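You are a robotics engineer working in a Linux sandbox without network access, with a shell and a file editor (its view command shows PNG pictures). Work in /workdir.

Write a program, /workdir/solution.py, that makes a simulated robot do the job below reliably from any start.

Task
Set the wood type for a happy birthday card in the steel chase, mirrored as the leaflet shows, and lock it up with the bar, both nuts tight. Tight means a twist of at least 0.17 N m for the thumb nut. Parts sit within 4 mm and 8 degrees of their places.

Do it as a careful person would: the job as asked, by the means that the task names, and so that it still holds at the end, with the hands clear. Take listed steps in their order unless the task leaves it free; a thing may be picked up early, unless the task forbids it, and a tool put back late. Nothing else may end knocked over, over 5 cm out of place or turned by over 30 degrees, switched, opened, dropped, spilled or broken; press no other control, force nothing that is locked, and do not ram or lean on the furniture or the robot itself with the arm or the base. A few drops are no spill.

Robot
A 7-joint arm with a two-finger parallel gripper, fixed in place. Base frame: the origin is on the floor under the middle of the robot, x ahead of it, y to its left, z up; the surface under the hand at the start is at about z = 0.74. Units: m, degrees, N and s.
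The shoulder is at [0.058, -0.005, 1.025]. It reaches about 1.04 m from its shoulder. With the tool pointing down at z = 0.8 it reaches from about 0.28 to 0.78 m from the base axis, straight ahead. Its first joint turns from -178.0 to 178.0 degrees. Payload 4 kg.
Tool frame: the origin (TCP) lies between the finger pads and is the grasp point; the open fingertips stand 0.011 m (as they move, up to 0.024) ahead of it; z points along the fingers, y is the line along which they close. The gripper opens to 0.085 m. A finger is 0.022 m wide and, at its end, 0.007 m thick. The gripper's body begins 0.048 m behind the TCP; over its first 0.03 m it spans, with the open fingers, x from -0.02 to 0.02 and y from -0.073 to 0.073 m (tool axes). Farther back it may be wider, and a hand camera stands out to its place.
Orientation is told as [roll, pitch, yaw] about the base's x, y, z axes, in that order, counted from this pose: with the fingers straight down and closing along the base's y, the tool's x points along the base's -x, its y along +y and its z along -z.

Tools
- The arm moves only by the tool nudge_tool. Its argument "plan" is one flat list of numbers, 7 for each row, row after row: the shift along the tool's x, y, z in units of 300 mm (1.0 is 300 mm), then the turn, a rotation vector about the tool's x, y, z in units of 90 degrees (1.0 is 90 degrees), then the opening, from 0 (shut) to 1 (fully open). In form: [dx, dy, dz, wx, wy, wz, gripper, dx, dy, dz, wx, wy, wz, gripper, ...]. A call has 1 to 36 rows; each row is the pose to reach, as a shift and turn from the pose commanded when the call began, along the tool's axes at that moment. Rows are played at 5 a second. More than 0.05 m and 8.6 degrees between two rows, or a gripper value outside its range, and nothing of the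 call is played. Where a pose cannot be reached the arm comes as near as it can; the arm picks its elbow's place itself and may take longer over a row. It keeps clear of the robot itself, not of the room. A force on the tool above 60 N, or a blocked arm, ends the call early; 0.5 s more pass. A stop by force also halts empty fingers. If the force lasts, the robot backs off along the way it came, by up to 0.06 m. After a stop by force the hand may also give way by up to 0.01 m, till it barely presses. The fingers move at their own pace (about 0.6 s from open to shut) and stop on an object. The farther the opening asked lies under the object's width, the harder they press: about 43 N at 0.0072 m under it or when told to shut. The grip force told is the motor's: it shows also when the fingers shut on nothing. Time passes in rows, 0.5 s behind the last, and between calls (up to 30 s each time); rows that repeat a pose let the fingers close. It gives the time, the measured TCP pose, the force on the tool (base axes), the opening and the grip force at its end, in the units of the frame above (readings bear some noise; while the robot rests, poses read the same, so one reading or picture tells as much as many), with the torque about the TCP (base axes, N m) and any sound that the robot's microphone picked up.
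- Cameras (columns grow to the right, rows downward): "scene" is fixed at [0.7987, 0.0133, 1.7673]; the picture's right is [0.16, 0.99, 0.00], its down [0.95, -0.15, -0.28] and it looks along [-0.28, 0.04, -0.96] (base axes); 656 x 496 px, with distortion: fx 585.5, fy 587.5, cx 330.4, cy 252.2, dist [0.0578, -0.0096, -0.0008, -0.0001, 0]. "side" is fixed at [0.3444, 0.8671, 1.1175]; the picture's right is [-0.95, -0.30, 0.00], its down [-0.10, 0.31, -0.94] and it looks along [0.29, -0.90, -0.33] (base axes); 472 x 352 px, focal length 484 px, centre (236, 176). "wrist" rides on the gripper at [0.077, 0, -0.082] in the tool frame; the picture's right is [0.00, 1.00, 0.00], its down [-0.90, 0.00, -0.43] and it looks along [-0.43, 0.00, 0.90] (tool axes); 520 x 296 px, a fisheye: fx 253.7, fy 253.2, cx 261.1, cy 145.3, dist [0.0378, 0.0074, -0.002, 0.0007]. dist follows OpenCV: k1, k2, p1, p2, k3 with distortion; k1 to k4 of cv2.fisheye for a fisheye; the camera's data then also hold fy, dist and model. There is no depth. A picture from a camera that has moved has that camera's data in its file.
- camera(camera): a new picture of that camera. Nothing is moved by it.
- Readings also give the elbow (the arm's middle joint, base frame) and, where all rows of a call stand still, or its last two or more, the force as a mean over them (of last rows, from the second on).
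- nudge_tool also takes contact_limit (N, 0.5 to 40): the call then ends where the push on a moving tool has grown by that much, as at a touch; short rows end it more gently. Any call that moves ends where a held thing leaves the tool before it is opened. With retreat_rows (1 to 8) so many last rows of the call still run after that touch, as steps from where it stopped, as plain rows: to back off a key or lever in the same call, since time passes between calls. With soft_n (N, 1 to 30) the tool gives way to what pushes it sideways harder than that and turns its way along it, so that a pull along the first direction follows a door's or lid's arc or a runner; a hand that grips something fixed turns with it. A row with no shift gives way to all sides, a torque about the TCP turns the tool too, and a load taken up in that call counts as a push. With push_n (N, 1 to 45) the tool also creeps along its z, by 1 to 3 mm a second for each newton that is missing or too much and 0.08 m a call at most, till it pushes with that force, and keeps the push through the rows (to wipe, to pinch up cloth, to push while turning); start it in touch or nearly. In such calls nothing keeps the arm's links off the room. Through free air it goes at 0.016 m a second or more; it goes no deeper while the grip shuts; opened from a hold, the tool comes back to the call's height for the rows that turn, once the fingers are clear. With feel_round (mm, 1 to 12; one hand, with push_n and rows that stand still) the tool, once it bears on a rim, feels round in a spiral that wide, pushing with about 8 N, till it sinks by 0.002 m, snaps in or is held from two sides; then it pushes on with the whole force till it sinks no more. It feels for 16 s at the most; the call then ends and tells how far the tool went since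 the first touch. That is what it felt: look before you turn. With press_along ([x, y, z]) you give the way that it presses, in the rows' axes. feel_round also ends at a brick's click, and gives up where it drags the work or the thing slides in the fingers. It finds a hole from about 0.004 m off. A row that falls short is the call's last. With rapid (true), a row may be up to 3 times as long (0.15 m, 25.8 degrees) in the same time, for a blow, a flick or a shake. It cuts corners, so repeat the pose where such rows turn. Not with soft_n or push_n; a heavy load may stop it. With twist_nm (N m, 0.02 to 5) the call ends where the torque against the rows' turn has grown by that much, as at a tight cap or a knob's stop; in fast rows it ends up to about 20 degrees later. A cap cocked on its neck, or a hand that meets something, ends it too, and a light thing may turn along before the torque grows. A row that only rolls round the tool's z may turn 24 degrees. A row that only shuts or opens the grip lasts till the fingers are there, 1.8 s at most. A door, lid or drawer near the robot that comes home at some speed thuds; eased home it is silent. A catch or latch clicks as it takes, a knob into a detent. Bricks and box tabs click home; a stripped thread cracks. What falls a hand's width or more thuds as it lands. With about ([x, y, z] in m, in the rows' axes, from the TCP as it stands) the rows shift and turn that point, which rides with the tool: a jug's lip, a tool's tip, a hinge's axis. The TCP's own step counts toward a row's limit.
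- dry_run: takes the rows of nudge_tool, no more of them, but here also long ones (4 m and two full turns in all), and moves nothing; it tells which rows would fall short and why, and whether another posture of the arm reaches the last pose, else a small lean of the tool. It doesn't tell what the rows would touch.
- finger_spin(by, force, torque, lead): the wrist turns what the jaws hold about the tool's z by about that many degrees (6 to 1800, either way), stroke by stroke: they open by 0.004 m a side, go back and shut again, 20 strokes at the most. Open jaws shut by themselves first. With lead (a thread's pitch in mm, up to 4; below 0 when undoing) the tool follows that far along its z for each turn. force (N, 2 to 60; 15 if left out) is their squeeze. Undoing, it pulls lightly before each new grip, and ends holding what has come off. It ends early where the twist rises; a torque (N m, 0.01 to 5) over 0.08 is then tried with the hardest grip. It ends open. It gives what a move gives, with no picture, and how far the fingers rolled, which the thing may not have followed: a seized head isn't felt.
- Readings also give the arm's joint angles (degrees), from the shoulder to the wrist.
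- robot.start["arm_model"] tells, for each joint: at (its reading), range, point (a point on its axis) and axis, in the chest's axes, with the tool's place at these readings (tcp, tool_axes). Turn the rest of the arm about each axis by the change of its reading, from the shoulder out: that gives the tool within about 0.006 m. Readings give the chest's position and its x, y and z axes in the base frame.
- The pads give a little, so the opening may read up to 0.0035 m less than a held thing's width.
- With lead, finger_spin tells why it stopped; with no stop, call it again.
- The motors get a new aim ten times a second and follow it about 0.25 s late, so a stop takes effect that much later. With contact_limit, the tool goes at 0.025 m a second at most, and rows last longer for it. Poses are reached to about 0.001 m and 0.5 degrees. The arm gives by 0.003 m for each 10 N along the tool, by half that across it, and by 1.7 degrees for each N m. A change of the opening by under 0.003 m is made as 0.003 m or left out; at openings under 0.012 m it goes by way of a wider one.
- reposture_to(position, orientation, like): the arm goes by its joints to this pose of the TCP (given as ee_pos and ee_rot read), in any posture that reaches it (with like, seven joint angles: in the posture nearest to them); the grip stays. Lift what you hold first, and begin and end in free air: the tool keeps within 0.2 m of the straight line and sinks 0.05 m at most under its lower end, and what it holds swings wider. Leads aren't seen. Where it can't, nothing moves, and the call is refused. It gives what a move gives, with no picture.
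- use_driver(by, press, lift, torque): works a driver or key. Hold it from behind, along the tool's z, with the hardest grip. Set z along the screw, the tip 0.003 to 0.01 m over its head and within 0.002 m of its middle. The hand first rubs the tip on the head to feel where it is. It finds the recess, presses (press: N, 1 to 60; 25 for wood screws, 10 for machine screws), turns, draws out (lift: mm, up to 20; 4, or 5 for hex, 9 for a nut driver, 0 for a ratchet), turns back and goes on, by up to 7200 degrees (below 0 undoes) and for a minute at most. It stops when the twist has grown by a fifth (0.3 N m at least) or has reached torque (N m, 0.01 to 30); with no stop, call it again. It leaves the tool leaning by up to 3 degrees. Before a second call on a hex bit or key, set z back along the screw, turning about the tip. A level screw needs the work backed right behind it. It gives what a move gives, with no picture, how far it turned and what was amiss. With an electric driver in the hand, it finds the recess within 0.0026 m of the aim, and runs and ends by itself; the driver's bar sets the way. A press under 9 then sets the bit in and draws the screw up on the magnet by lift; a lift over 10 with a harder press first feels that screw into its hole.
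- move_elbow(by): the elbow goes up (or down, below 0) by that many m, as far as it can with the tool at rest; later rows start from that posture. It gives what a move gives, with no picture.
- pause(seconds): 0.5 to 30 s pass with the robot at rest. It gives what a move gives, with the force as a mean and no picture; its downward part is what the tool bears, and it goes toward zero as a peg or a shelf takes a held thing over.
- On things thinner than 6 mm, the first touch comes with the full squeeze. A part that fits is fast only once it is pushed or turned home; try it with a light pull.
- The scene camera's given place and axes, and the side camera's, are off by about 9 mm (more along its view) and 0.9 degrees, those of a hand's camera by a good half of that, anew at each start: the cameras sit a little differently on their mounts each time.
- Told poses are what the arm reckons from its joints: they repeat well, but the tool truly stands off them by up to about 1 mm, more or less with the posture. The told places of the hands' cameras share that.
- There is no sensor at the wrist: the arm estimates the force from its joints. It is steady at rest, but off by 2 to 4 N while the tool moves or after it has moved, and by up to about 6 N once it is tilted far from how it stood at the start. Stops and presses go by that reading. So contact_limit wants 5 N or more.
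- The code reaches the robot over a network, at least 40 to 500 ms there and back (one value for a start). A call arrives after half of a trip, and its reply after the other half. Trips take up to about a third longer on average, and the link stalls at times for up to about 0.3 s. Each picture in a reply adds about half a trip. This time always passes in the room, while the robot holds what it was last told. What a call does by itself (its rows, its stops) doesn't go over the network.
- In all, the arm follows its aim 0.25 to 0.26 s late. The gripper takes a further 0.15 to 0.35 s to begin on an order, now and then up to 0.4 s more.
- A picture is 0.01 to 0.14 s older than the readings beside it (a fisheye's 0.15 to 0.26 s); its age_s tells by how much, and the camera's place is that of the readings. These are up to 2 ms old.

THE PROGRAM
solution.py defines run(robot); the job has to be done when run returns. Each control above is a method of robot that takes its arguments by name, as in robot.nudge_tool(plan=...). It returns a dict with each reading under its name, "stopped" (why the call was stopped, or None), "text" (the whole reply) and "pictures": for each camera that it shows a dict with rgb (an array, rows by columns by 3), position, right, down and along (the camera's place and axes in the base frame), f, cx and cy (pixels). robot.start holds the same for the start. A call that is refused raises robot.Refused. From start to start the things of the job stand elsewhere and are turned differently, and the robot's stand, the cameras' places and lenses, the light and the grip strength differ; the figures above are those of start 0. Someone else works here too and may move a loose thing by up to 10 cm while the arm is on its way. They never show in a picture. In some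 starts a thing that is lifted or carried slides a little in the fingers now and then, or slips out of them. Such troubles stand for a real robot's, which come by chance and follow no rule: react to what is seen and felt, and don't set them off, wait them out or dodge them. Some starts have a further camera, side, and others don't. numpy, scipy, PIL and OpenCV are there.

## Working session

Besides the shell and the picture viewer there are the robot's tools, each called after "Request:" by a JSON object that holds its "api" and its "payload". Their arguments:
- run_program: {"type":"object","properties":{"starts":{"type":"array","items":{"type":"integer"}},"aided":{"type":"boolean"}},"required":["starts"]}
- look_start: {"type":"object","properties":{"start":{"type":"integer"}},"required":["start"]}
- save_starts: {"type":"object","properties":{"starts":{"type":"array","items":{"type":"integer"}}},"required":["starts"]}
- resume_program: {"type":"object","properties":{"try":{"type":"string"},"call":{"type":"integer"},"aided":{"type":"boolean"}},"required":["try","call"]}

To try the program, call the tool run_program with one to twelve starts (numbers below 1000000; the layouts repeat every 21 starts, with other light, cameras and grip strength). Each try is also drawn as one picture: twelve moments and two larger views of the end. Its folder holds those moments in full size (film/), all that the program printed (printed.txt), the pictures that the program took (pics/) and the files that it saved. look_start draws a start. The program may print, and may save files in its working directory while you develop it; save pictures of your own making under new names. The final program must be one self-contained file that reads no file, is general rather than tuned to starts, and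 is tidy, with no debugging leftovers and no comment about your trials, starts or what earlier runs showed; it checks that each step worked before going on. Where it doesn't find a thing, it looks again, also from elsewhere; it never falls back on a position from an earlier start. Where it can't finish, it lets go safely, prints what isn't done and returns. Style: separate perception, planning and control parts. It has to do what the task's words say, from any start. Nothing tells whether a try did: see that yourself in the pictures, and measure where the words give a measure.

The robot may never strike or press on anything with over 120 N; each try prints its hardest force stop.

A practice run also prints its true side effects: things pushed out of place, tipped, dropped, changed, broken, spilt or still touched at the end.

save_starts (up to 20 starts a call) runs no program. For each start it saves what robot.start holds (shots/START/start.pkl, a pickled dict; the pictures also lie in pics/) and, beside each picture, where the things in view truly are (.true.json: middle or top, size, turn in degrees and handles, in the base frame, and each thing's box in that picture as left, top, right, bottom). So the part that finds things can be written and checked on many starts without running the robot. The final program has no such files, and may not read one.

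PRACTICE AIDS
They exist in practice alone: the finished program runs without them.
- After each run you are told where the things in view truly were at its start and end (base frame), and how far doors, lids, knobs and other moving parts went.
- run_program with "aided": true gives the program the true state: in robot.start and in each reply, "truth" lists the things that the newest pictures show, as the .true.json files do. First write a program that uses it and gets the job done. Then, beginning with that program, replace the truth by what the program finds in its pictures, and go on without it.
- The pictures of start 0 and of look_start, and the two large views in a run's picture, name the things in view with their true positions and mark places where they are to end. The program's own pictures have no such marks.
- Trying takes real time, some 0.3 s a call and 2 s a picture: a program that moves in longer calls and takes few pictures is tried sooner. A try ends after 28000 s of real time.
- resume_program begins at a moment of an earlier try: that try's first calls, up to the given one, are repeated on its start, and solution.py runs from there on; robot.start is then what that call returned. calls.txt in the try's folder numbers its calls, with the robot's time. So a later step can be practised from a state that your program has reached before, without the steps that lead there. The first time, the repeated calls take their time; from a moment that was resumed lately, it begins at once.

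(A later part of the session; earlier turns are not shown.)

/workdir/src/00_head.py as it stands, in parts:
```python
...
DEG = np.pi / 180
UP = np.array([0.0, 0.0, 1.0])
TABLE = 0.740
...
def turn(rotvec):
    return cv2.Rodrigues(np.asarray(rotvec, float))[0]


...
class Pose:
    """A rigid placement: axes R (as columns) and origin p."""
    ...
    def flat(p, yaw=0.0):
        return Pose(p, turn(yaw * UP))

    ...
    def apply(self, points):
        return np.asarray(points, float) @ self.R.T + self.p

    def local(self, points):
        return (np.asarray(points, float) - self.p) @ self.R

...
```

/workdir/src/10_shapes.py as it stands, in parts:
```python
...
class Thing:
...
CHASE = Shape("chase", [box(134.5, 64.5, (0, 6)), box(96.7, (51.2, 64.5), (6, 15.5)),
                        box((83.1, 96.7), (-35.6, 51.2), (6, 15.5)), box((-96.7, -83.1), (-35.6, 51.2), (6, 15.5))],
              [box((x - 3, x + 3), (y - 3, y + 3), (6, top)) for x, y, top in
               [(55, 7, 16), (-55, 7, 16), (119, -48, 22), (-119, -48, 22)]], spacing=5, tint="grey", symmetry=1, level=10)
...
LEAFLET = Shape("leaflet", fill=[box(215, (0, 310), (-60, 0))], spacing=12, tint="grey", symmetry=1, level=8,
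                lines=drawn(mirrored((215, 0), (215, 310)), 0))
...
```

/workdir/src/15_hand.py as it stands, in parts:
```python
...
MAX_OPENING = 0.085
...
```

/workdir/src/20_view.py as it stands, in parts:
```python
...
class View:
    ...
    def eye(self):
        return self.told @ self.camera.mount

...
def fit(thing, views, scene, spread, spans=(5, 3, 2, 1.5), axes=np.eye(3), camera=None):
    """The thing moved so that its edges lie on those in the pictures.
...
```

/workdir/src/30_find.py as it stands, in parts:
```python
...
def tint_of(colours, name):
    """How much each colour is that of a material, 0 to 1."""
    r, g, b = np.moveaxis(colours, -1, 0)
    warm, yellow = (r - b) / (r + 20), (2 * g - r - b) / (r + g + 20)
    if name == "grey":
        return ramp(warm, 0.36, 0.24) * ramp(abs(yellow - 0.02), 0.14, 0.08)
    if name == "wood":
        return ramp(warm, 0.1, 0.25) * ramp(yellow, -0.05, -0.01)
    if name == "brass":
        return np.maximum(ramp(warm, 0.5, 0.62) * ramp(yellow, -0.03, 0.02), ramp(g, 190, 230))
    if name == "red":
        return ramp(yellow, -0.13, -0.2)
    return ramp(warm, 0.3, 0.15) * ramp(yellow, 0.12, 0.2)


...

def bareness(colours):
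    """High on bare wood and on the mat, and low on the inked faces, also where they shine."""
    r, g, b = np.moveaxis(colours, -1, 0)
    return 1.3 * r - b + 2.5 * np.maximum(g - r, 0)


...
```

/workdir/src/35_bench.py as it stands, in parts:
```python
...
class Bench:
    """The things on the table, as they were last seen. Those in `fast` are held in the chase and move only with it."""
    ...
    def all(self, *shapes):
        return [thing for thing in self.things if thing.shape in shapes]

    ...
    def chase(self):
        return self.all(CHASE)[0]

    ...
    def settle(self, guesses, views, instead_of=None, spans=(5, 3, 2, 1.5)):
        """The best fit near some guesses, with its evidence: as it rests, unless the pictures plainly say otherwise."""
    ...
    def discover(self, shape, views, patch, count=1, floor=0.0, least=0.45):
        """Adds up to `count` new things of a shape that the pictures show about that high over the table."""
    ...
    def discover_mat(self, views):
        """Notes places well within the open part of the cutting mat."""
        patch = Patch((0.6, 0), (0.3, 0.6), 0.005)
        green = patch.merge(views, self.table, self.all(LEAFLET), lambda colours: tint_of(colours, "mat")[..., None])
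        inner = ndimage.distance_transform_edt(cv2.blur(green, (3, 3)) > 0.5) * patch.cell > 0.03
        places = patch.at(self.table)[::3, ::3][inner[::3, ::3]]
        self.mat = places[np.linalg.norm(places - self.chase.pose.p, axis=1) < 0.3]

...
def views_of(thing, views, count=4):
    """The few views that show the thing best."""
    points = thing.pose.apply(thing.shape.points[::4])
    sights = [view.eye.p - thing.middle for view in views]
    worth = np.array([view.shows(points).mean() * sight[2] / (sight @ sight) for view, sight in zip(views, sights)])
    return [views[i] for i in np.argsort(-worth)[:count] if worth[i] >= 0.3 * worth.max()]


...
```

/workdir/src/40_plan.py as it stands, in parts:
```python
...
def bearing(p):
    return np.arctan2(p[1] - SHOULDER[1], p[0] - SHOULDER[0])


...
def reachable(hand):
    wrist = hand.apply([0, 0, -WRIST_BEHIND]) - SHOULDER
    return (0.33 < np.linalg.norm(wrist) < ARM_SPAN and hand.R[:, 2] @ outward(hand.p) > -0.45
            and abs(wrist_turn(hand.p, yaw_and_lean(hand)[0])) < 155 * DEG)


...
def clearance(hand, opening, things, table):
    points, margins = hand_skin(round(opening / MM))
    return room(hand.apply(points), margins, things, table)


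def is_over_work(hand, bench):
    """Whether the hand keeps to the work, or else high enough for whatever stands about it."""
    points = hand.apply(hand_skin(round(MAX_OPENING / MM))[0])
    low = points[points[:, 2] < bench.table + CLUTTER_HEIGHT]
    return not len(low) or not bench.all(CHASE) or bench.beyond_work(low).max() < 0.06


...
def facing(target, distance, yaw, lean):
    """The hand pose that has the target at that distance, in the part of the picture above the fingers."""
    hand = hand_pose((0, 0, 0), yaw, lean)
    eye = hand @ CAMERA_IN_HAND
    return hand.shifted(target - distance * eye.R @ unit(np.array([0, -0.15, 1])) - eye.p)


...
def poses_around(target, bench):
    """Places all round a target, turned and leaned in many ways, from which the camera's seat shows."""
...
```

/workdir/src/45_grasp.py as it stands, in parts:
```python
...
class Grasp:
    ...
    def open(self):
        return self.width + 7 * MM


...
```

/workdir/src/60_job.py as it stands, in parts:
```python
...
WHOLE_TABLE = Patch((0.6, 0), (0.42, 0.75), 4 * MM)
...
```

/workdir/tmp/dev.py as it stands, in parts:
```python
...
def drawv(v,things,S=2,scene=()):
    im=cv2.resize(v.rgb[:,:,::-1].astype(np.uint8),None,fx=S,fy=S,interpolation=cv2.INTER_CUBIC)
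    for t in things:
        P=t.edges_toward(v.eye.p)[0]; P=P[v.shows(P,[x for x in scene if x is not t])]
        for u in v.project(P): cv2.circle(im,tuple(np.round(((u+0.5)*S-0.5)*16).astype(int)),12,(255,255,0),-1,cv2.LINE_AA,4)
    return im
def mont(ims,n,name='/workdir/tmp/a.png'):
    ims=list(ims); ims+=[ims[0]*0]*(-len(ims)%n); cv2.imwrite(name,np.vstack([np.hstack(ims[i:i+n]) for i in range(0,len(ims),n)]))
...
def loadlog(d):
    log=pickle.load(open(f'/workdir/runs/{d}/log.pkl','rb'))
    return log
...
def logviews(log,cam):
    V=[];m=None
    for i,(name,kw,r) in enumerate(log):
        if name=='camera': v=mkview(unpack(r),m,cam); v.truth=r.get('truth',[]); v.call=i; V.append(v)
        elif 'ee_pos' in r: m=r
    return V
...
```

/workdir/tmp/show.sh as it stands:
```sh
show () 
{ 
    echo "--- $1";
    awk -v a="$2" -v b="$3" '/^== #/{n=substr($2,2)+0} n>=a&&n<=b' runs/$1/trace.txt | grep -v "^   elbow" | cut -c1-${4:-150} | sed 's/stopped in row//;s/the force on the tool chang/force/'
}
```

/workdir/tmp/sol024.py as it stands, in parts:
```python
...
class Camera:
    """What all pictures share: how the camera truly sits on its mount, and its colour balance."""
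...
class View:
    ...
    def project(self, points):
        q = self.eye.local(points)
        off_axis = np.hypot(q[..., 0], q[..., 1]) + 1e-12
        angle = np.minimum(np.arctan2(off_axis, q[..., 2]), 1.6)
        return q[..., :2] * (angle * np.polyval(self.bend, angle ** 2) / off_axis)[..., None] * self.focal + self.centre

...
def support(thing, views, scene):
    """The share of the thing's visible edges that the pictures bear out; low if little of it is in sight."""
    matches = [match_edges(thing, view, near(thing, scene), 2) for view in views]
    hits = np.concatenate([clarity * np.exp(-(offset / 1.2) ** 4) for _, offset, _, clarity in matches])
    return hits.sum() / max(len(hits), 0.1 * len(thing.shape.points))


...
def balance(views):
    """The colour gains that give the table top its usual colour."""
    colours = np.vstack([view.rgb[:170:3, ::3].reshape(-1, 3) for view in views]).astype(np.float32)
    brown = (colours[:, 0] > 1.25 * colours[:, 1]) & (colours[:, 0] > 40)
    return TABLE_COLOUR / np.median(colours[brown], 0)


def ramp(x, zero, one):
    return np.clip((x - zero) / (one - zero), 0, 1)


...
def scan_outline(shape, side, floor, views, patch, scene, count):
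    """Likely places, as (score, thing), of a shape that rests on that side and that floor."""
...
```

View /workdir/tmp/a.png

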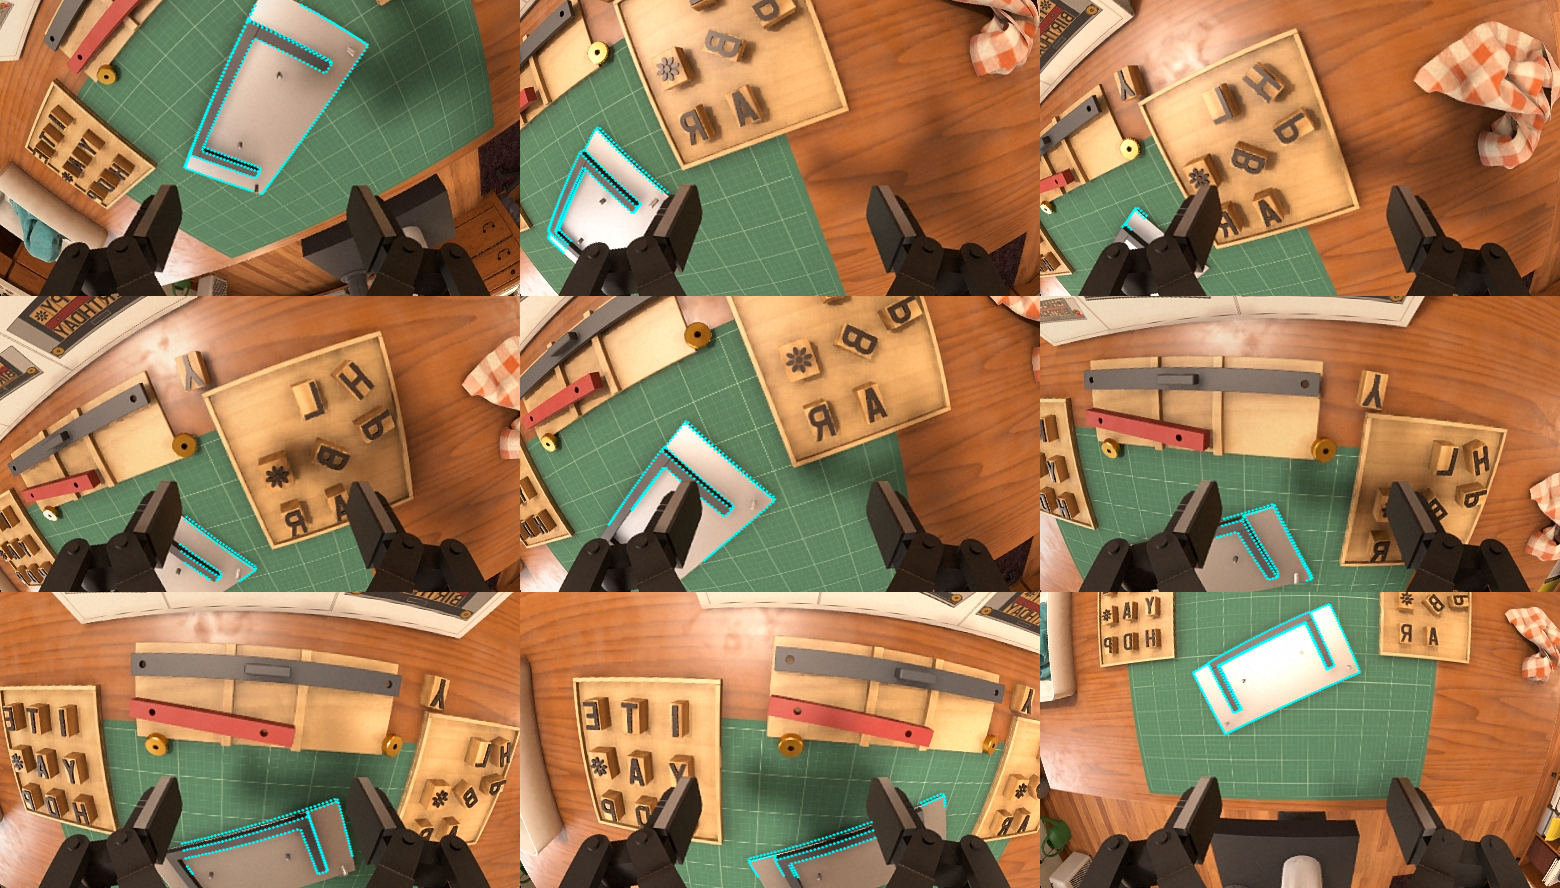

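```bash
cd /workdir; cat > tmp/t2.py <<'E'
exec(open('/workdir/tmp/dev.py').read())
for d in sorted(glob.glob('runs/027_*')):
    d=d[5:]; log=loadlog(d); cam=Camera(); V=logviews(log,cam); far=V[:7]; cam.gain=balance(far)
    b=Bench(); b.discover(LEAFLET,far,WHOLE_TABLE,least=0.2); b.discover(CHASE,far,WHOLE_TABLE,least=0.2); b.discover_mat(far)
    P=poses_around(b.chase.pose.p,b)
    print(d,b.chase.pose.p*1e3,'tilt %.1f'%(b.chase.pose.tilt/DEG),len(b.mat),len(P),'leaflet',b.all(LEAFLET)[0].pose.p*1e3,np.array([p.p[2] for p in P]))
    if d.endswith('31'):
        t=b.chase.pose.p
        for swing, roll, pitch in [(135, 0, 0), (90, 0, 25), (45, 0, -12), (0, 25, 10)]:
            yaw = bearing(t) + np.pi + swing * DEG; lean = turn(yaw * UP) @ [roll * DEG, pitch * DEG, 0]
            h=facing(t,0.21,yaw,lean); print(h.p,reachable(h),is_over_work(h,b),clearance(h,MAX_OPENING,b.things,b.table))
E
python tmp/t2.py; head -12 runs/027_start31/trace.txt | cut -c1-200; head -30 runs/027_start31/calls.txt | tail -16 | tr '\n' ';'
```

```text
027_start24 [595.7  -32.16 729.84] tilt 1.5 403 8 leaflet [839.74 -26.11 748.  ] [0.85 0.83 0.85 0.83 0.83 0.85 0.83 0.85]
027_start25 [ 475.4  -110.52  735.27] tilt 0.3 350 8 leaflet [187.89  22.98 747.99] [0.85 0.84 0.86 0.84 0.84 0.86 0.84 0.85]
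027_start27 [530.74   4.04 739.73] tilt 0.1 341 8 leaflet [183.83 -18.57 737.27] [0.86 0.84 0.86 0.84 0.84 0.86 0.84 0.86]
027_start28 [594.79  89.36 739.76] tilt 0.1 413 8 leaflet [826.6   62.69 737.16] [0.86 0.84 0.86 0.84 0.84 0.86 0.84 0.86]
027_start31 [521.83  48.22 730.81] tilt 0.7 243 1 leaflet [268.69 133.66 749.07] [0.95]
[0.53 0.04 0.85] True True -0.03991023977771706
[ 0.53 -0.02  0.83] True True -0.01922097565640154
[0.53 0.06 0.85] True True -0.016503732165595794
[0.48 0.09 0.83] True True -0.05099623571939568
027_start34 [520.18  60.59 739.96] tilt 0.1 435 8 leaflet [832.61  39.94 748.04] [0.86 0.84 0.86 0.84 0.84 0.86 0.84 0.86]
027_start35 [607.82  67.61 739.99] tilt 0.1 382 8 leaflet [272.12 117.6  748.  ] [0.86 0.84 0.86 0.84 0.84 0.86 0.84 0.86]
027_start36 [604.16 -46.69 740.02] tilt 0.1 382 8 leaflet [826.78 -76.03 737.78] [0.86 0.84 0.86 0.84 0.84 0.86 0.84 0.86]
   examined T 709.2 323.2 754.2 5 -> [('T', 0)]
   examined I 887.9 3.8 749.2 4 -> []
   examined I 709.8 272.9 754.2 5 -> [('I', 0)]
known chase leaflet tray tray board bar spacer nut nut D Y P Y H H L P B A R * E * A T I | missing [] table 737.6
== #68 t133 the spacer
   confirm spacer True 0.95 moved -1.5 -0.4 0.0 0.0 -0.0 0.0 
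   #73 picked at 720.4 103.6 757.7 side 0 slant 5 w 18.0 open 18.0 grasp -9.9 0.0 28.6 tilt 30 j -7.7 62.4 -11.6 55.3 -16.6 62.8 94.7
   in hand: ('0.1 -1.5 0.2 -0.3 0.2 0.3', '0.85')
   chase True 0.94 -2.4 -0.5 0.1 0.0 0.0 0.0
   #76 move  at -0.2 -0.7 13.1 -0.0 -0.1 0.0 F -1.1 0.1 0.7
   #77 move  at -0.0 0.2 0.1 -0.0 0.1 0.0 F -0.1 1.4 2.5
   chase True 0.94 -0.2 -0.1 0.1 0.0 0.0 -0.0
15 25.8 s nudge_tool;16 25.9 s camera;17 37.8 s nudge_tool;18 37.9 s camera;19 43.0 s nudge_tool;20 43.1 s camera;21 44.8 s nudge_tool;22 44.9 s camera;23 46.8 s nudge_tool;24 46.9 s camera;25 48.6 s nudge_tool;26 48.7 s camera;27 50.6 s nudge_tool;28 50.7 s camera;29 52.6 s nudge_tool;30 52.7 s camera;
```

```bash
cd /workdir; cat > tmp/t3.py <<'E'
exec(open('/workdir/tmp/dev.py').read())
ims=[]
for d in sorted(glob.glob('runs/02[47]_*')):
    d=d[5:]; log=loadlog(d)[:20]; cam=Camera(); V=logviews(log,cam); far=V[:7]; cam.gain=balance(far)
    b=Bench(); out=[]
    for o,g in scan_outline(LEAFLET,0,b.table,far,WHOLE_TABLE,[],5):
        s,t=b.settle([g],views_of(g,far)); out.append('(%.0f %.0f %.0f: %.2f+%.2f)'%(*g.pose.p[:2]*1e3,g.heading/DEG,o,s))
    print(d,' '.join(out[:4]))
    if d in('027_start31','027_start27'): ims+=[drawv(v,[],S=0.75) for v in far]+[0*drawv(far[0],[],S=0.75)]
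mont(ims,4)
E
python tmp/t3.py
```

```text
024_start21 (824 88 -92: 0.96+0.90) (268 76 91: 0.86+0.35) (512 116 -88: 0.69+0.27) (512 -20 -90: 0.68+0.32)
024_start23 (224 -84 89: 0.83+0.59) (788 4 -90: 0.75+0.81) (428 544 -90: 0.72+0.24) (652 476 2: 0.69+0.30)
024_start26 (240 76 91: 0.85+0.36) (824 140 -90: 0.82+0.63) (244 -80 89: 0.80+0.48) (408 -752 0: 0.69+0.00)
024_start54 (184 4 91: 0.90+0.70) (788 28 -90: 0.88+0.70) (456 744 -180: 0.73+0.00) (632 480 3: 0.68+0.26)
024_start71 (832 28 -90: 0.90+0.54) (260 -72 89: 0.83+0.46) (260 64 89: 0.82+0.45) (476 516 -92: 0.69+0.25)
024_start72 (240 68 89: 0.90+0.47) (240 -68 89: 0.90+0.44) (832 -72 -90: 0.84+0.85) (800 536 93: 0.71+0.24)
024_start74 (232 332 89: 0.84+0.32) (240 -112 89: 0.83+0.44) (236 68 91: 0.82+0.35) (820 168 -85: 0.73+0.50)
024_start81 (240 -352 89: 0.85+0.37) (476 20 93: 0.84+0.72) (764 -140 82: 0.81+0.34) (248 296 89: 0.68+0.35)
027_start24 (836 -28 -90: 1.01+0.53) (268 72 93: 0.79+0.41) (236 364 89: 0.78+0.33) (272 -136 89: 0.78+0.57)
027_start25 (188 20 89: 0.84+0.60) (216 -156 -90: 0.82+0.49) (768 -124 -90: 0.78+0.58) (616 612 -180: 0.69+0.27)
027_start27 (764 80 -87: 0.87+0.65) (216 84 91: 0.81+0.68) (192 -24 91: 0.81+0.74) (464 72 -88: 0.71+0.36)
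027_start28 (272 180 89: 0.83+0.57) (824 68 -92: 0.79+0.77) (528 116 -87: 0.63+0.32) (488 616 -90: 0.57+0.46)
027_start31 (268 132 -90: 0.80+0.75) (828 52 -87: 0.76+0.65) (484 568 -92: 0.67+0.37) (800 568 89: 0.62+0.32)
027_start34 (244 -120 89: 0.78+0.49) (264 176 91: 0.73+0.44) (828 40 -88: 0.73+0.63) (484 124 -173: 0.59+0.43)
027_start35 (828 52 -92: 0.91+0.44) (272 120 89: 0.86+0.61) (548 152 -92: 0.81+0.26) (240 -380 91: 0.74+0.29)
027_start36 (824 -72 -94: 1.07+0.72) (264 64 91: 0.87+0.49) (544 36 -92: 0.85+0.27) (268 -128 89: 0.85+0.60)
```

View /workdir/tmp/a.png

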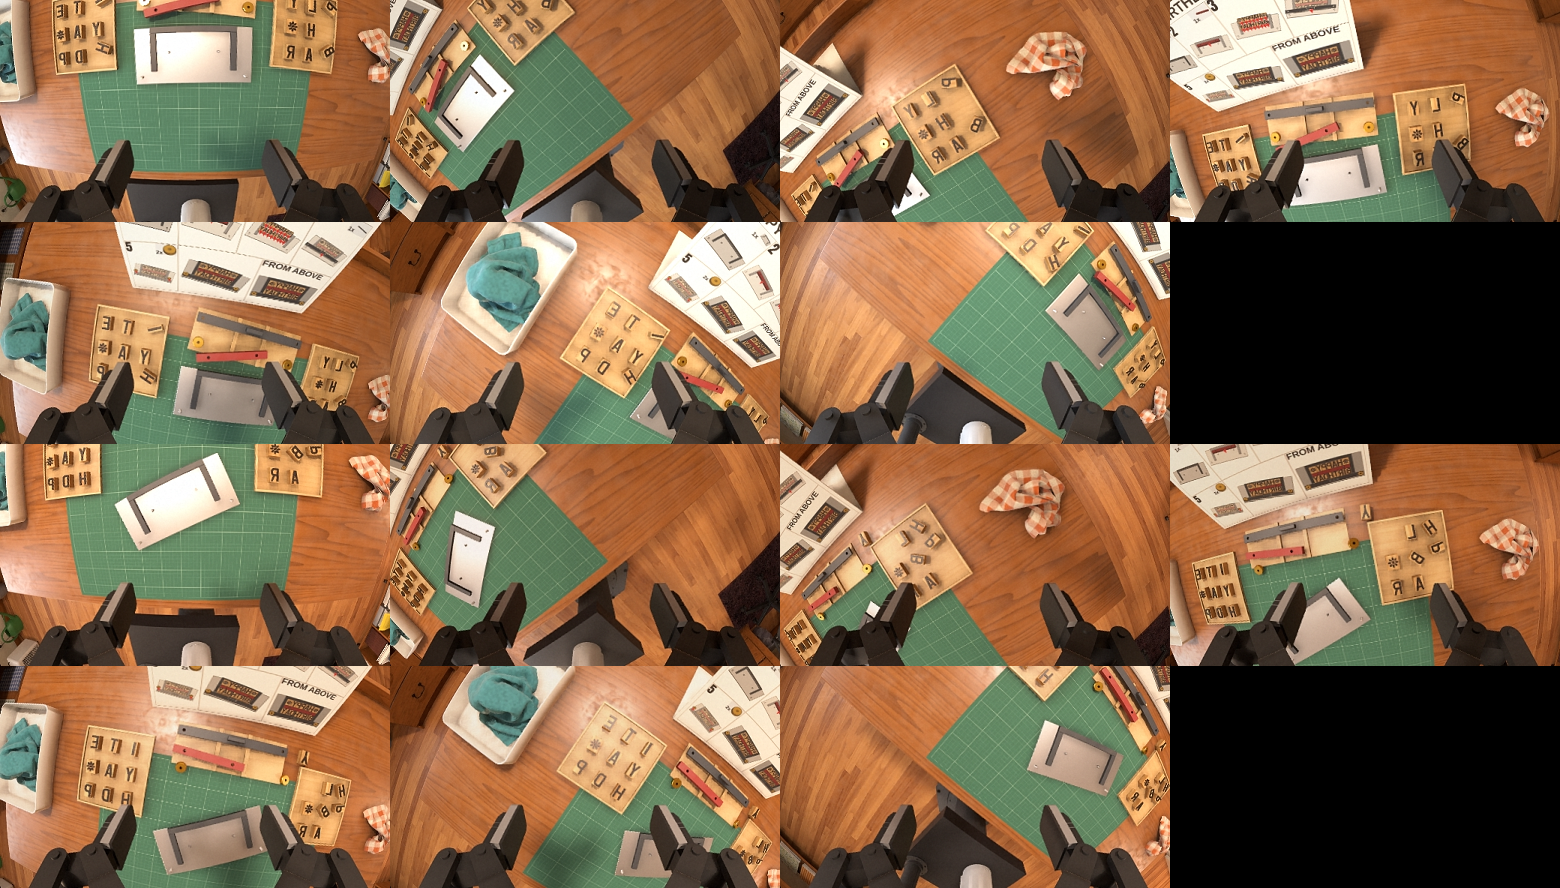

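```bash
cd /workdir; cat > tmp/t3.py <<'E'
exec(open('/workdir/tmp/dev.py').read())
_t=tint_of
def tint_of(c,name):
    if name=='paper':
        r,g,b=np.moveaxis(c,-1,0); return ramp((r-b)/(r+20),0.42,0.3)*ramp(abs((2*g-r-b)/(r+g+20)-0.02),0.14,0.08)*ramp(g,100,140)
    return _t(c,name)
LEAFLET.tint='paper'
ims=[]
for d in sorted(glob.glob('runs/02[47]_*')):
    d=d[5:]; log=loadlog(d)[:20]; cam=Camera(); V=logviews(log,cam); far=V[:7]; cam.gain=balance(far)
    b=Bench(); out=[]; best=None
    for o,g in scan_outline(LEAFLET,0,b.table,far,WHOLE_TABLE,[],5):
        s,t=b.settle([g],views_of(g,far)); out.append('(%.0f %.0f %.0f: %.2f+%.2f)'%(*g.pose.p[:2]*1e3,g.heading/DEG,o,s))
        if not best or o+s>best[0]: best=(o+s,t)
    print(d,' '.join(out[:4]))
    v=far[0 if d.endswith('81') else 3]
    im=drawv(v,[best[1]],S=0.75); im[...,2]=np.maximum(im[...,2]*0.6,cv2.resize(tint_of(v.rgb*cam.gain,'paper'),None,fx=.75,fy=.75)*255); im[...,1]=im[...,1]*(1-0.5*(im[...,2]>200)); ims.append(im)
mont(ims,4)
E
python tmp/t3.py
```

```text
024_start21 (824 88 -92: 0.93+0.90) (268 64 91: 0.79+0.36) (512 116 -88: 0.70+0.27) (512 -20 -90: 0.69+0.32)
024_start23 (196 -32 -90: 0.81+0.55) (428 544 -90: 0.72+0.24) (788 4 -90: 0.70+0.81) (652 476 2: 0.68+0.30)
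024_start26 (264 192 91: 0.80+0.53) (824 140 -90: 0.77+0.63) (408 -752 0: 0.69+0.00) (244 -172 -90: 0.65+0.45)
024_start54 (184 4 91: 0.90+0.70) (788 28 -90: 0.85+0.70) (456 744 -180: 0.75+0.00) (620 476 3: 0.70+0.23)
024_start71 (832 28 -90: 0.86+0.54) (260 -84 89: 0.80+0.45) (264 76 89: 0.79+0.46) (480 512 -90: 0.70+0.30)
024_start72 (268 28 -90: 0.80+0.44) (832 -72 -90: 0.79+0.85) (240 264 -90: 0.70+0.53) (484 464 -90: 0.66+0.31)
024_start74 (232 344 -90: 0.76+0.51) (260 180 -90: 0.75+0.41) (264 64 -88: 0.74+0.40) (820 168 -85: 0.67+0.50)
024_start81 (240 -372 89: 0.81+0.37) (764 -140 82: 0.80+0.34) (476 20 93: 0.79+0.72) (248 296 89: 0.66+0.35)
027_start24 (836 -28 -90: 0.99+0.53) (272 -124 -90: 0.77+0.83) (236 400 89: 0.76+0.50) (268 60 93: 0.75+0.42)
027_start25 (188 8 -90: 0.88+0.67) (216 -172 -90: 0.81+0.49) (768 -124 -90: 0.73+0.58) (616 612 -180: 0.67+0.27)
027_start27 (192 20 -90: 0.83+0.72) (764 80 -87: 0.83+0.65) (460 740 177: 0.72+0.00) (464 72 -88: 0.70+0.36)
027_start28 (272 180 -90: 0.82+0.46) (824 68 -92: 0.75+0.77) (528 116 -87: 0.63+0.32) (488 624 -90: 0.57+0.41)
027_start31 (268 132 -90: 0.80+0.75) (828 52 -87: 0.70+0.65) (484 568 -92: 0.67+0.37) (808 544 93: 0.62+0.20)
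027_start34 (268 20 -88: 0.72+0.27) (264 192 -90: 0.71+0.47) (828 36 -88: 0.69+0.64) (576 580 2: 0.60+0.47)
027_start35 (828 52 -92: 0.93+0.44) (548 152 -92: 0.81+0.26) (272 120 89: 0.80+0.61) (240 -372 -90: 0.69+0.42)
027_start36 (824 -72 -94: 1.05+0.72) (544 36 -92: 0.84+0.27) (268 -128 -90: 0.83+0.73) (236 432 -90: 0.80+0.51)
```

View /workdir/tmp/a.png

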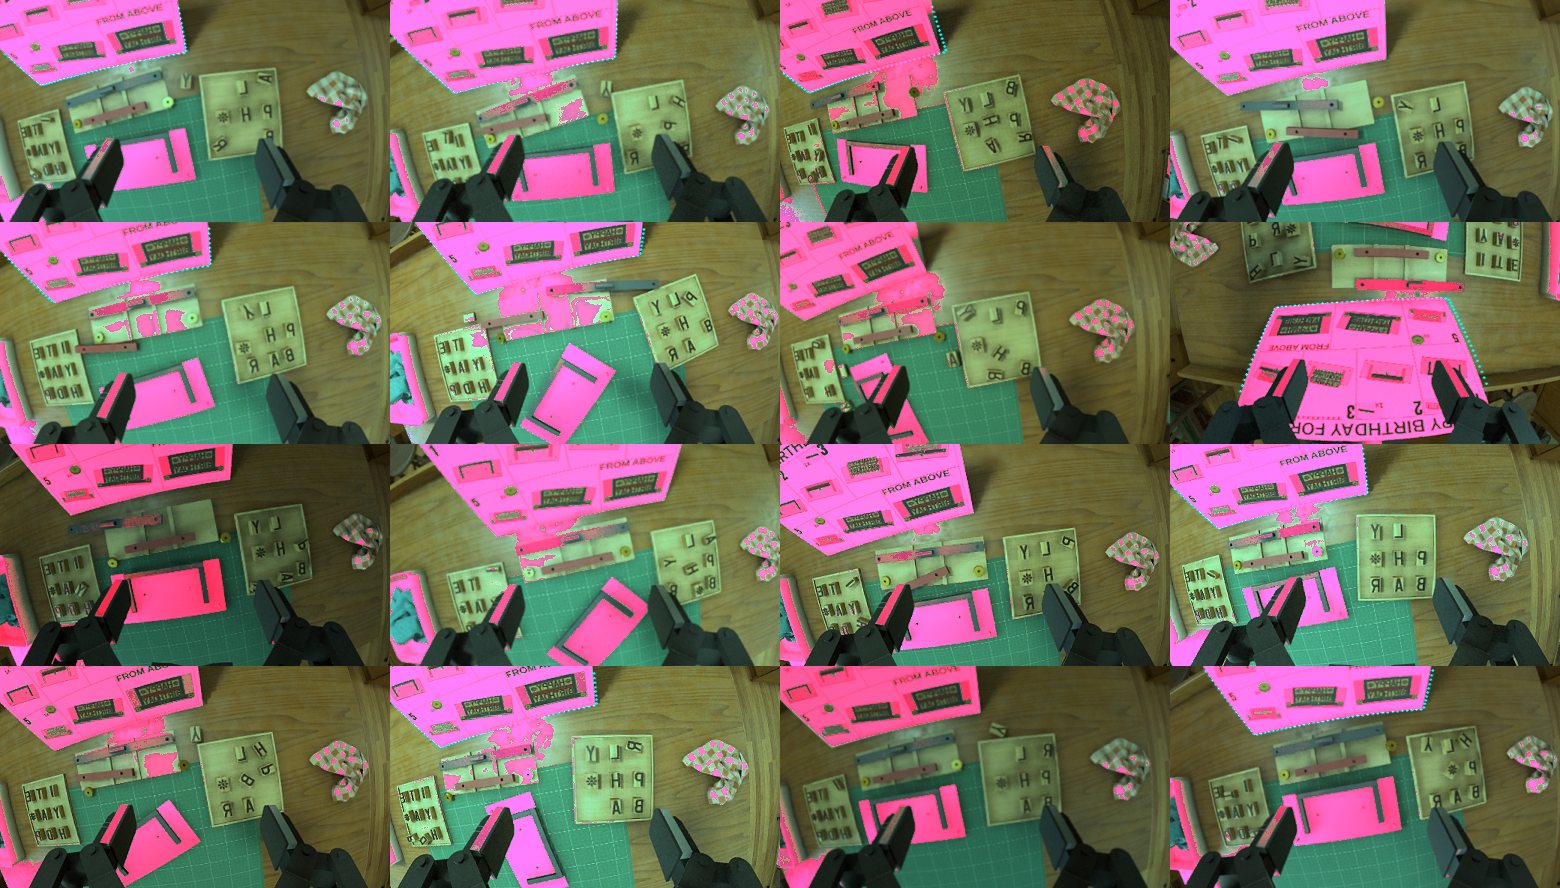

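```bash
cd /workdir; python - <<'E'
def sub(f,a,b,n=1):
    s=open(f).read(); assert s.count(a)>=1,(f,a); open(f,'w').write(s.replace(a,b,n))
sub('src/30_find.py','''    if name == "wood":''','''    if name == "paper":
        return tint_of(colours, "grey") * ramp(g, 100, 140)
    if name == "wood":''')
sub('src/30_find.py','''def bareness(colours):''','''def scan_leaflet(views, table):
    """The leaflet, placed so that the pictures show most paper on its face and least just around it."""
    scales, middle = np.array([0.5, 0.85, 0.97, 1.03, 1.15]), LEAFLET.points.mean(0)
    probes = LEAFLET.rests[0].apply(middle + scales[:, None, None] * (LEAFLET.points[::6] - middle))
    papers = [cv2.blur(tint_of(view.rgb * view.camera.gain, "paper"), (5, 5)) - 0.4 for view in views]

    def best_place(places):
        points = np.array([Pose.flat((x, y, table), yaw).apply(probes) for x, y, yaw in places])
        grids = (view.project(points).reshape(len(places), -1, 2).astype(np.float32) for view in views)
        paper = sum(cv2.remap(image, grid, None, cv2.INTER_LINEAR) for image, grid in zip(papers, grids))
        return places[np.argmax(paper.reshape(points.shape[:3]).sum(2) @ np.sign(1 - scales))]

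    place = np.array([0.65, 0, 0])
    for step, reach in [(0.04, 9), (0.012, 4), (0.004, 3)]:
        offsets = np.array(list(itertools.product(range(-reach, reach + 1), repeat=3))) * step
        place = best_place(place + offsets * [1, 1, np.pi / 0.38])
    return Thing(LEAFLET, Pose.flat((*place[:2], table), place[2]) @ LEAFLET.rests[0])


def bareness(colours):''')
E
cat > tmp/t3.py <<'E'
exec(open('/workdir/tmp/dev.py').read())
ims=[]
for d in sorted(glob.glob('runs/02[47]_*')):
    d=d[5:]; log=loadlog(d)[:20]; cam=Camera(); V=logviews(log,cam); far=V[:7]; cam.gain=balance(far)
    t0=time.time(); t=scan_leaflet(far,TABLE); t1=time.time()-t0
    S=pickle.load(open(f'runs/{d}/states.pkl','rb')); s=S[min(S)]; cam.mount=Pose(*s['mount'])
    f=fit(t,views_of(t,far),[],(10,10,1,.5,.5,3),(12,8,5,3,2))
    print(d,t.pose.p[:2]*1e3,'%.1f'%(t.heading/DEG),'calibrated edge fit',f.pose.p[:2]*1e3,'%.1f %.2f'%(f.heading/DEG,support(f,views_of(f,far),[])),'%.1fs'%t1)
E
python tmp/t3.py
```

```text
024_start21 [826.  88.] -92.8 calibrated edge fit [820.34  84.62] -92.6 0.85 0.4s
024_start23 [922.  20.] 106.1 calibrated edge fit [921.09  24.48] 107.2 0.14 0.4s
024_start26 [934. 132.] 92.8 calibrated edge fit [936.41 138.1 ] 93.8 0.24 0.4s
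024_start54 [942.  44.] 90.9 calibrated edge fit [953.05  42.43] 89.5 0.27 0.4s
024_start71 [942.  36.] 89.1 calibrated edge fit [929.01  37.71] 87.9 0.16 0.4s
024_start72 [942.  -4.] 89.1 calibrated edge fit [932.52  -2.7 ] 88.4 0.31 0.4s
024_start74 [938. 156.] 96.6 calibrated edge fit [941.37 151.3 ] 97.5 0.15 0.4s
024_start81 [474.  20.] 92.8 calibrated edge fit [473.47  20.95] 93.6 0.75 0.4s
027_start24 [838.  -4.] -90.9 calibrated edge fit [835.1  -26.74] -90.8 0.81 0.4s
027_start25 [ 766. -124.] -90.9 calibrated edge fit [ 767.31 -124.37] -89.4 0.72 0.4s
027_start27 [762.  76.] -87.2 calibrated edge fit [762.23  80.74] -87.3 0.77 0.4s
027_start28 [822.  80.] -92.8 calibrated edge fit [817.19  66.32] -91.8 0.82 0.4s
027_start31 [946.   4.] 92.8 calibrated edge fit [966.     1.64] 90.4 0.44 0.4s
027_start34 [946.   0.] 92.8 calibrated edge fit [961.26  -1.22] 90.5 0.45 0.4s
027_start35 [946.  24.] 87.2 calibrated edge fit [961.61  24.82] 87.4 0.35 0.4s
027_start36 [822. -76.] -92.8 calibrated edge fit [822.62 -78.83] -93.5 0.83 0.5s
```

```bash
cd /workdir; python - <<'E'
s=open('src/30_find.py').read()
a=s.index('def scan_leaflet'); b=s.index('def bareness')
s=s[:a]+'''def find_leaflet(views, table):
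    """The leaflet, placed so that the pictures show most paper on its face and least just around it."""
    scales, middle = np.array([0.5, 0.85, 0.97, 1.03, 1.15]), LEAFLET.points.mean(0)
    probes = middle + scales[:, None, None] * (LEAFLET.points[::6] - middle)
    papers = [cv2.blur(tint_of(view.rgb * view.camera.gain, "paper"), (5, 5)) - 0.4 for view in views]

    def pose_at(x, y, yaw):
        return Pose.flat((x, y, table), yaw) @ LEAFLET.rests[0]

    def best_near(starts, step, reach):
        offsets = np.array(list(itertools.product(range(-reach, reach + 1), repeat=3))) * [step, step, step * 8]
        places = (starts[:, None] + offsets).reshape(-1, 3)
        poses = [pose_at(*place) for place in places]
        points, scores = np.array([pose.apply(probes) for pose in poses]), 0
        for view, paper in zip(views, papers):
            grid = view.project(points).reshape(len(places), -1, 2).astype(np.float32)
            rings = cv2.remap(paper, grid, None, cv2.INTER_LINEAR).reshape(points.shape[:3]).sum(2)
            scores += (rings @ np.sign(1 - scales)) * [pose.local(view.eye.p)[2] > 0 for pose in poses]
        return places[np.argsort(-scores)[:12]]

    places = best_near(best_near(best_near(np.array([[0.65, 0, 0]]), 0.04, 10), 0.012, 2), 0.004, 2)
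    leaflet = Thing(LEAFLET, pose_at(*places[0]))
    return fit(leaflet, views_of(leaflet, views), [], (10, 10, 1, 0.5, 0.5, 3), (12, 8, 5, 3, 2))


'''+s[b:]
open('src/30_find.py','w').write(s)
E
sed -i 's/scan_leaflet/find_leaflet/' tmp/t3.py; python tmp/t3.py
```

```text
024_start21 [827.09  89.83] -92.5 calibrated edge fit [821.36  83.44] -93.0 0.90 1.4s
024_start23 [790.48   2.31] -90.9 calibrated edge fit [783.46   4.32] -91.1 0.78 1.6s
024_start26 [827.1  152.23] -89.4 calibrated edge fit [831.19 145.48] -89.9 0.80 1.3s
024_start54 [789.38  27.72] -90.7 calibrated edge fit [785.47  26.04] -91.0 0.81 1.4s
024_start71 [831.76  30.31] -91.2 calibrated edge fit [834.    34.57] -90.6 0.84 1.4s
024_start72 [833.04 -72.45] -89.1 calibrated edge fit [834.66 -67.24] -88.2 0.85 1.4s
024_start74 [821.99 181.39] -85.6 calibrated edge fit [824.58 176.91] -85.5 0.78 1.3s
024_start81 [473.41  16.74] 93.2 calibrated edge fit [473.5   20.68] 93.6 0.75 1.4s
027_start24 [840.27 -27.08] -90.8 calibrated edge fit [835.14 -32.89] -89.9 0.85 1.3s
027_start25 [ 766.52 -123.35] -89.3 calibrated edge fit [ 767.54 -123.54] -89.5 0.79 1.6s
027_start27 [765.06  81.39] -87.1 calibrated edge fit [762.61  80.25] -87.4 0.77 1.4s
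027_start28 [824.87  62.31] -91.8 calibrated edge fit [817.71  65.93] -92.0 0.86 1.4s
027_start31 [832.1   45.18] -87.6 calibrated edge fit [830.49  50.4 ] -87.5 0.85 1.3s
027_start34 [833.03  39.68] -89.5 calibrated edge fit [822.47  40.68] -88.8 0.80 1.4s
027_start35 [831.54  56.85] -91.7 calibrated edge fit [826.32  58.38] -92.0 0.86 1.4s
027_start36 [826.75 -72.09] -94.0 calibrated edge fit [823.  -78.6] -93.3 0.84 1.4s
```

```bash
cd /workdir; for d in runs/02[47]_*; do awk '/^== /{nut=/nut/} nut&&/STOP.*force/{s=$0; sub(/.* at /,"",s); split(s,a," "); last=a[1]","a[2]","a[3]} nut&&/felt way/{last="felt:"$5","$6","$7} nut&&/confirm nut.*slot/&&last{printf "%s:%s  ",last,$3; last=""}' $d/trace.txt; done | fold -w 200; echo; . tmp/show.sh; show 027_start28 295 372 150 | grep -v "move  at\|chase True"
```

```text
0.4,0.1,5.9:True  -0.1,-0.1,6.9:True  0.1,0.1,5.8:True  0.0,-0.4,5.2:True  -0.2,0.2,7.4:True  -0.1,0.7,6.7:True  -0.1,0.1,5.5:True  0.0,-0.4,6.2:True  0.3,-0.5,5.7:True  -0.5,0.2,5.6:True  0.3,-0.1,6.
2:True  -1.1,-0.2,5.8:True  -0.1,-0.1,6.9:True  -0.7,-0.2,6.7:True  0.2,0.2,6.1:True  0.5,-0.8,7.2:False  felt:0.6,-6.7,4.7:False  -0.2,0.4,6.0:True  -0.2,0.3,5.6:True  -0.4,0.3,6.0:True  -0.3,-0.1,6.
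0:True  0.1,-0.0,5.8:True  -0.5,-0.4,5.7:True  0.3,0.4,6.9:True  felt:0.6,4.4,6.2:True  0.2,-0.2,6.2:True  -0.7,-0.2,5.5:True  0.8,-0.3,5.9:True  -0.4,-0.1,5.8:True  0.4,0.4,6.4:True  felt:-2.5,2.3,6.
1:False  felt:6.8,1.3,3.9:False  -0.3,-0.3,5.4:True  
--- 027_start28
== #295 t584 B in the bottom row
   confirm B True 0.88 moved -0.1 -0.2 -0.0 -0.0 0.0 0.6 
   #300 picked at 583.4 -227.6 756.7 side 0 slant 0 w 34.0 open 33.9 grasp 2.0 0.0 36.3 tilt 0 j -29.9 50.3 -11.5 76.6 10.9 54.4 93.9
   #301 move STOP  4: the held thing left the too at 179.4 1.0 42.4 0.1 -0.4 -10.8 F 1.0 3.3 1.5
  !! TROUBLE #301  4: the held thing left the tool; the commanded pose is now the measured one
  recover #301 
   suspects B [(1, '575.0 -95.3 761.8'), (5, '582.4 -242.0 756.7'), (3, '545.1 -37.3 763.0')]
   examined B 575.0 -95.3 761.8 5 -> []
   adopt [('B', 2, '12', '580.7 -245.5 757.6')] ['0.69']
   examined B 582.4 -242.0 756.7 5 -> [('B', 2)]
   missing []
== #331 t668 B in the bottom row
   confirm B False 0.44 moved 0.0 0.0 0.0 0.0 0.0 0.0 
  !! TROUBLE #333 it is not where it was
  recover #333 
   missing ['B']
== #340 t681 B in the bottom row
   suspects B [(1, '582.2 -243.4 756.6'), (1, '572.0 -112.9 766.1')]
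   adopt [('B', 1, '12', '580.6 -245.5 757.4')] ['0.73']
   examined B 582.2 -243.4 756.6 5 -> [('B', 1)]
== #357 t729 B in the bottom row
   confirm B True 0.72 moved 0.4 0.2 -0.0 0.0 -0.0 -0.3 
   #362 picked at 580.9 -245.3 757.4 side 1 slant 12 w 34.0 open 33.9 grasp -25.6 0.0 20.5 tilt 68 j -24.6 49.8 11.9 77.5 -22.9 55.7 -74.4
   in hand: ('-0.8 0.1 0.4 0.1 -1.1 0.1', '0.84')
   confirm B True 0.82 moved -0.0 -0.3 -0.0 0.0 0.0 0.5 
== #369 t759 B in the bottom row
   confirm B True 0.70 moved 0.1 -0.7 -0.0 0.0 0.0 -0.6 
   #375 picked at 450.1 314.1 751.6 side 0 slant 0 w 34.0 open 33.9 grasp 2.0 0.0 36.3 tilt 0 j 60.2 46.6 35.5 94.6 -33.6 50.0 -107.4
   in hand: ('-0.4 0.1 0.5 -0.0 0.4 0.1', '0.83')
   confirm B True 0.73 moved 0.4 -0.4 -0.0 0.0 0.0 0.3 slot 0.4 0.3 -0.0 -0.0 0.0 0.3
```

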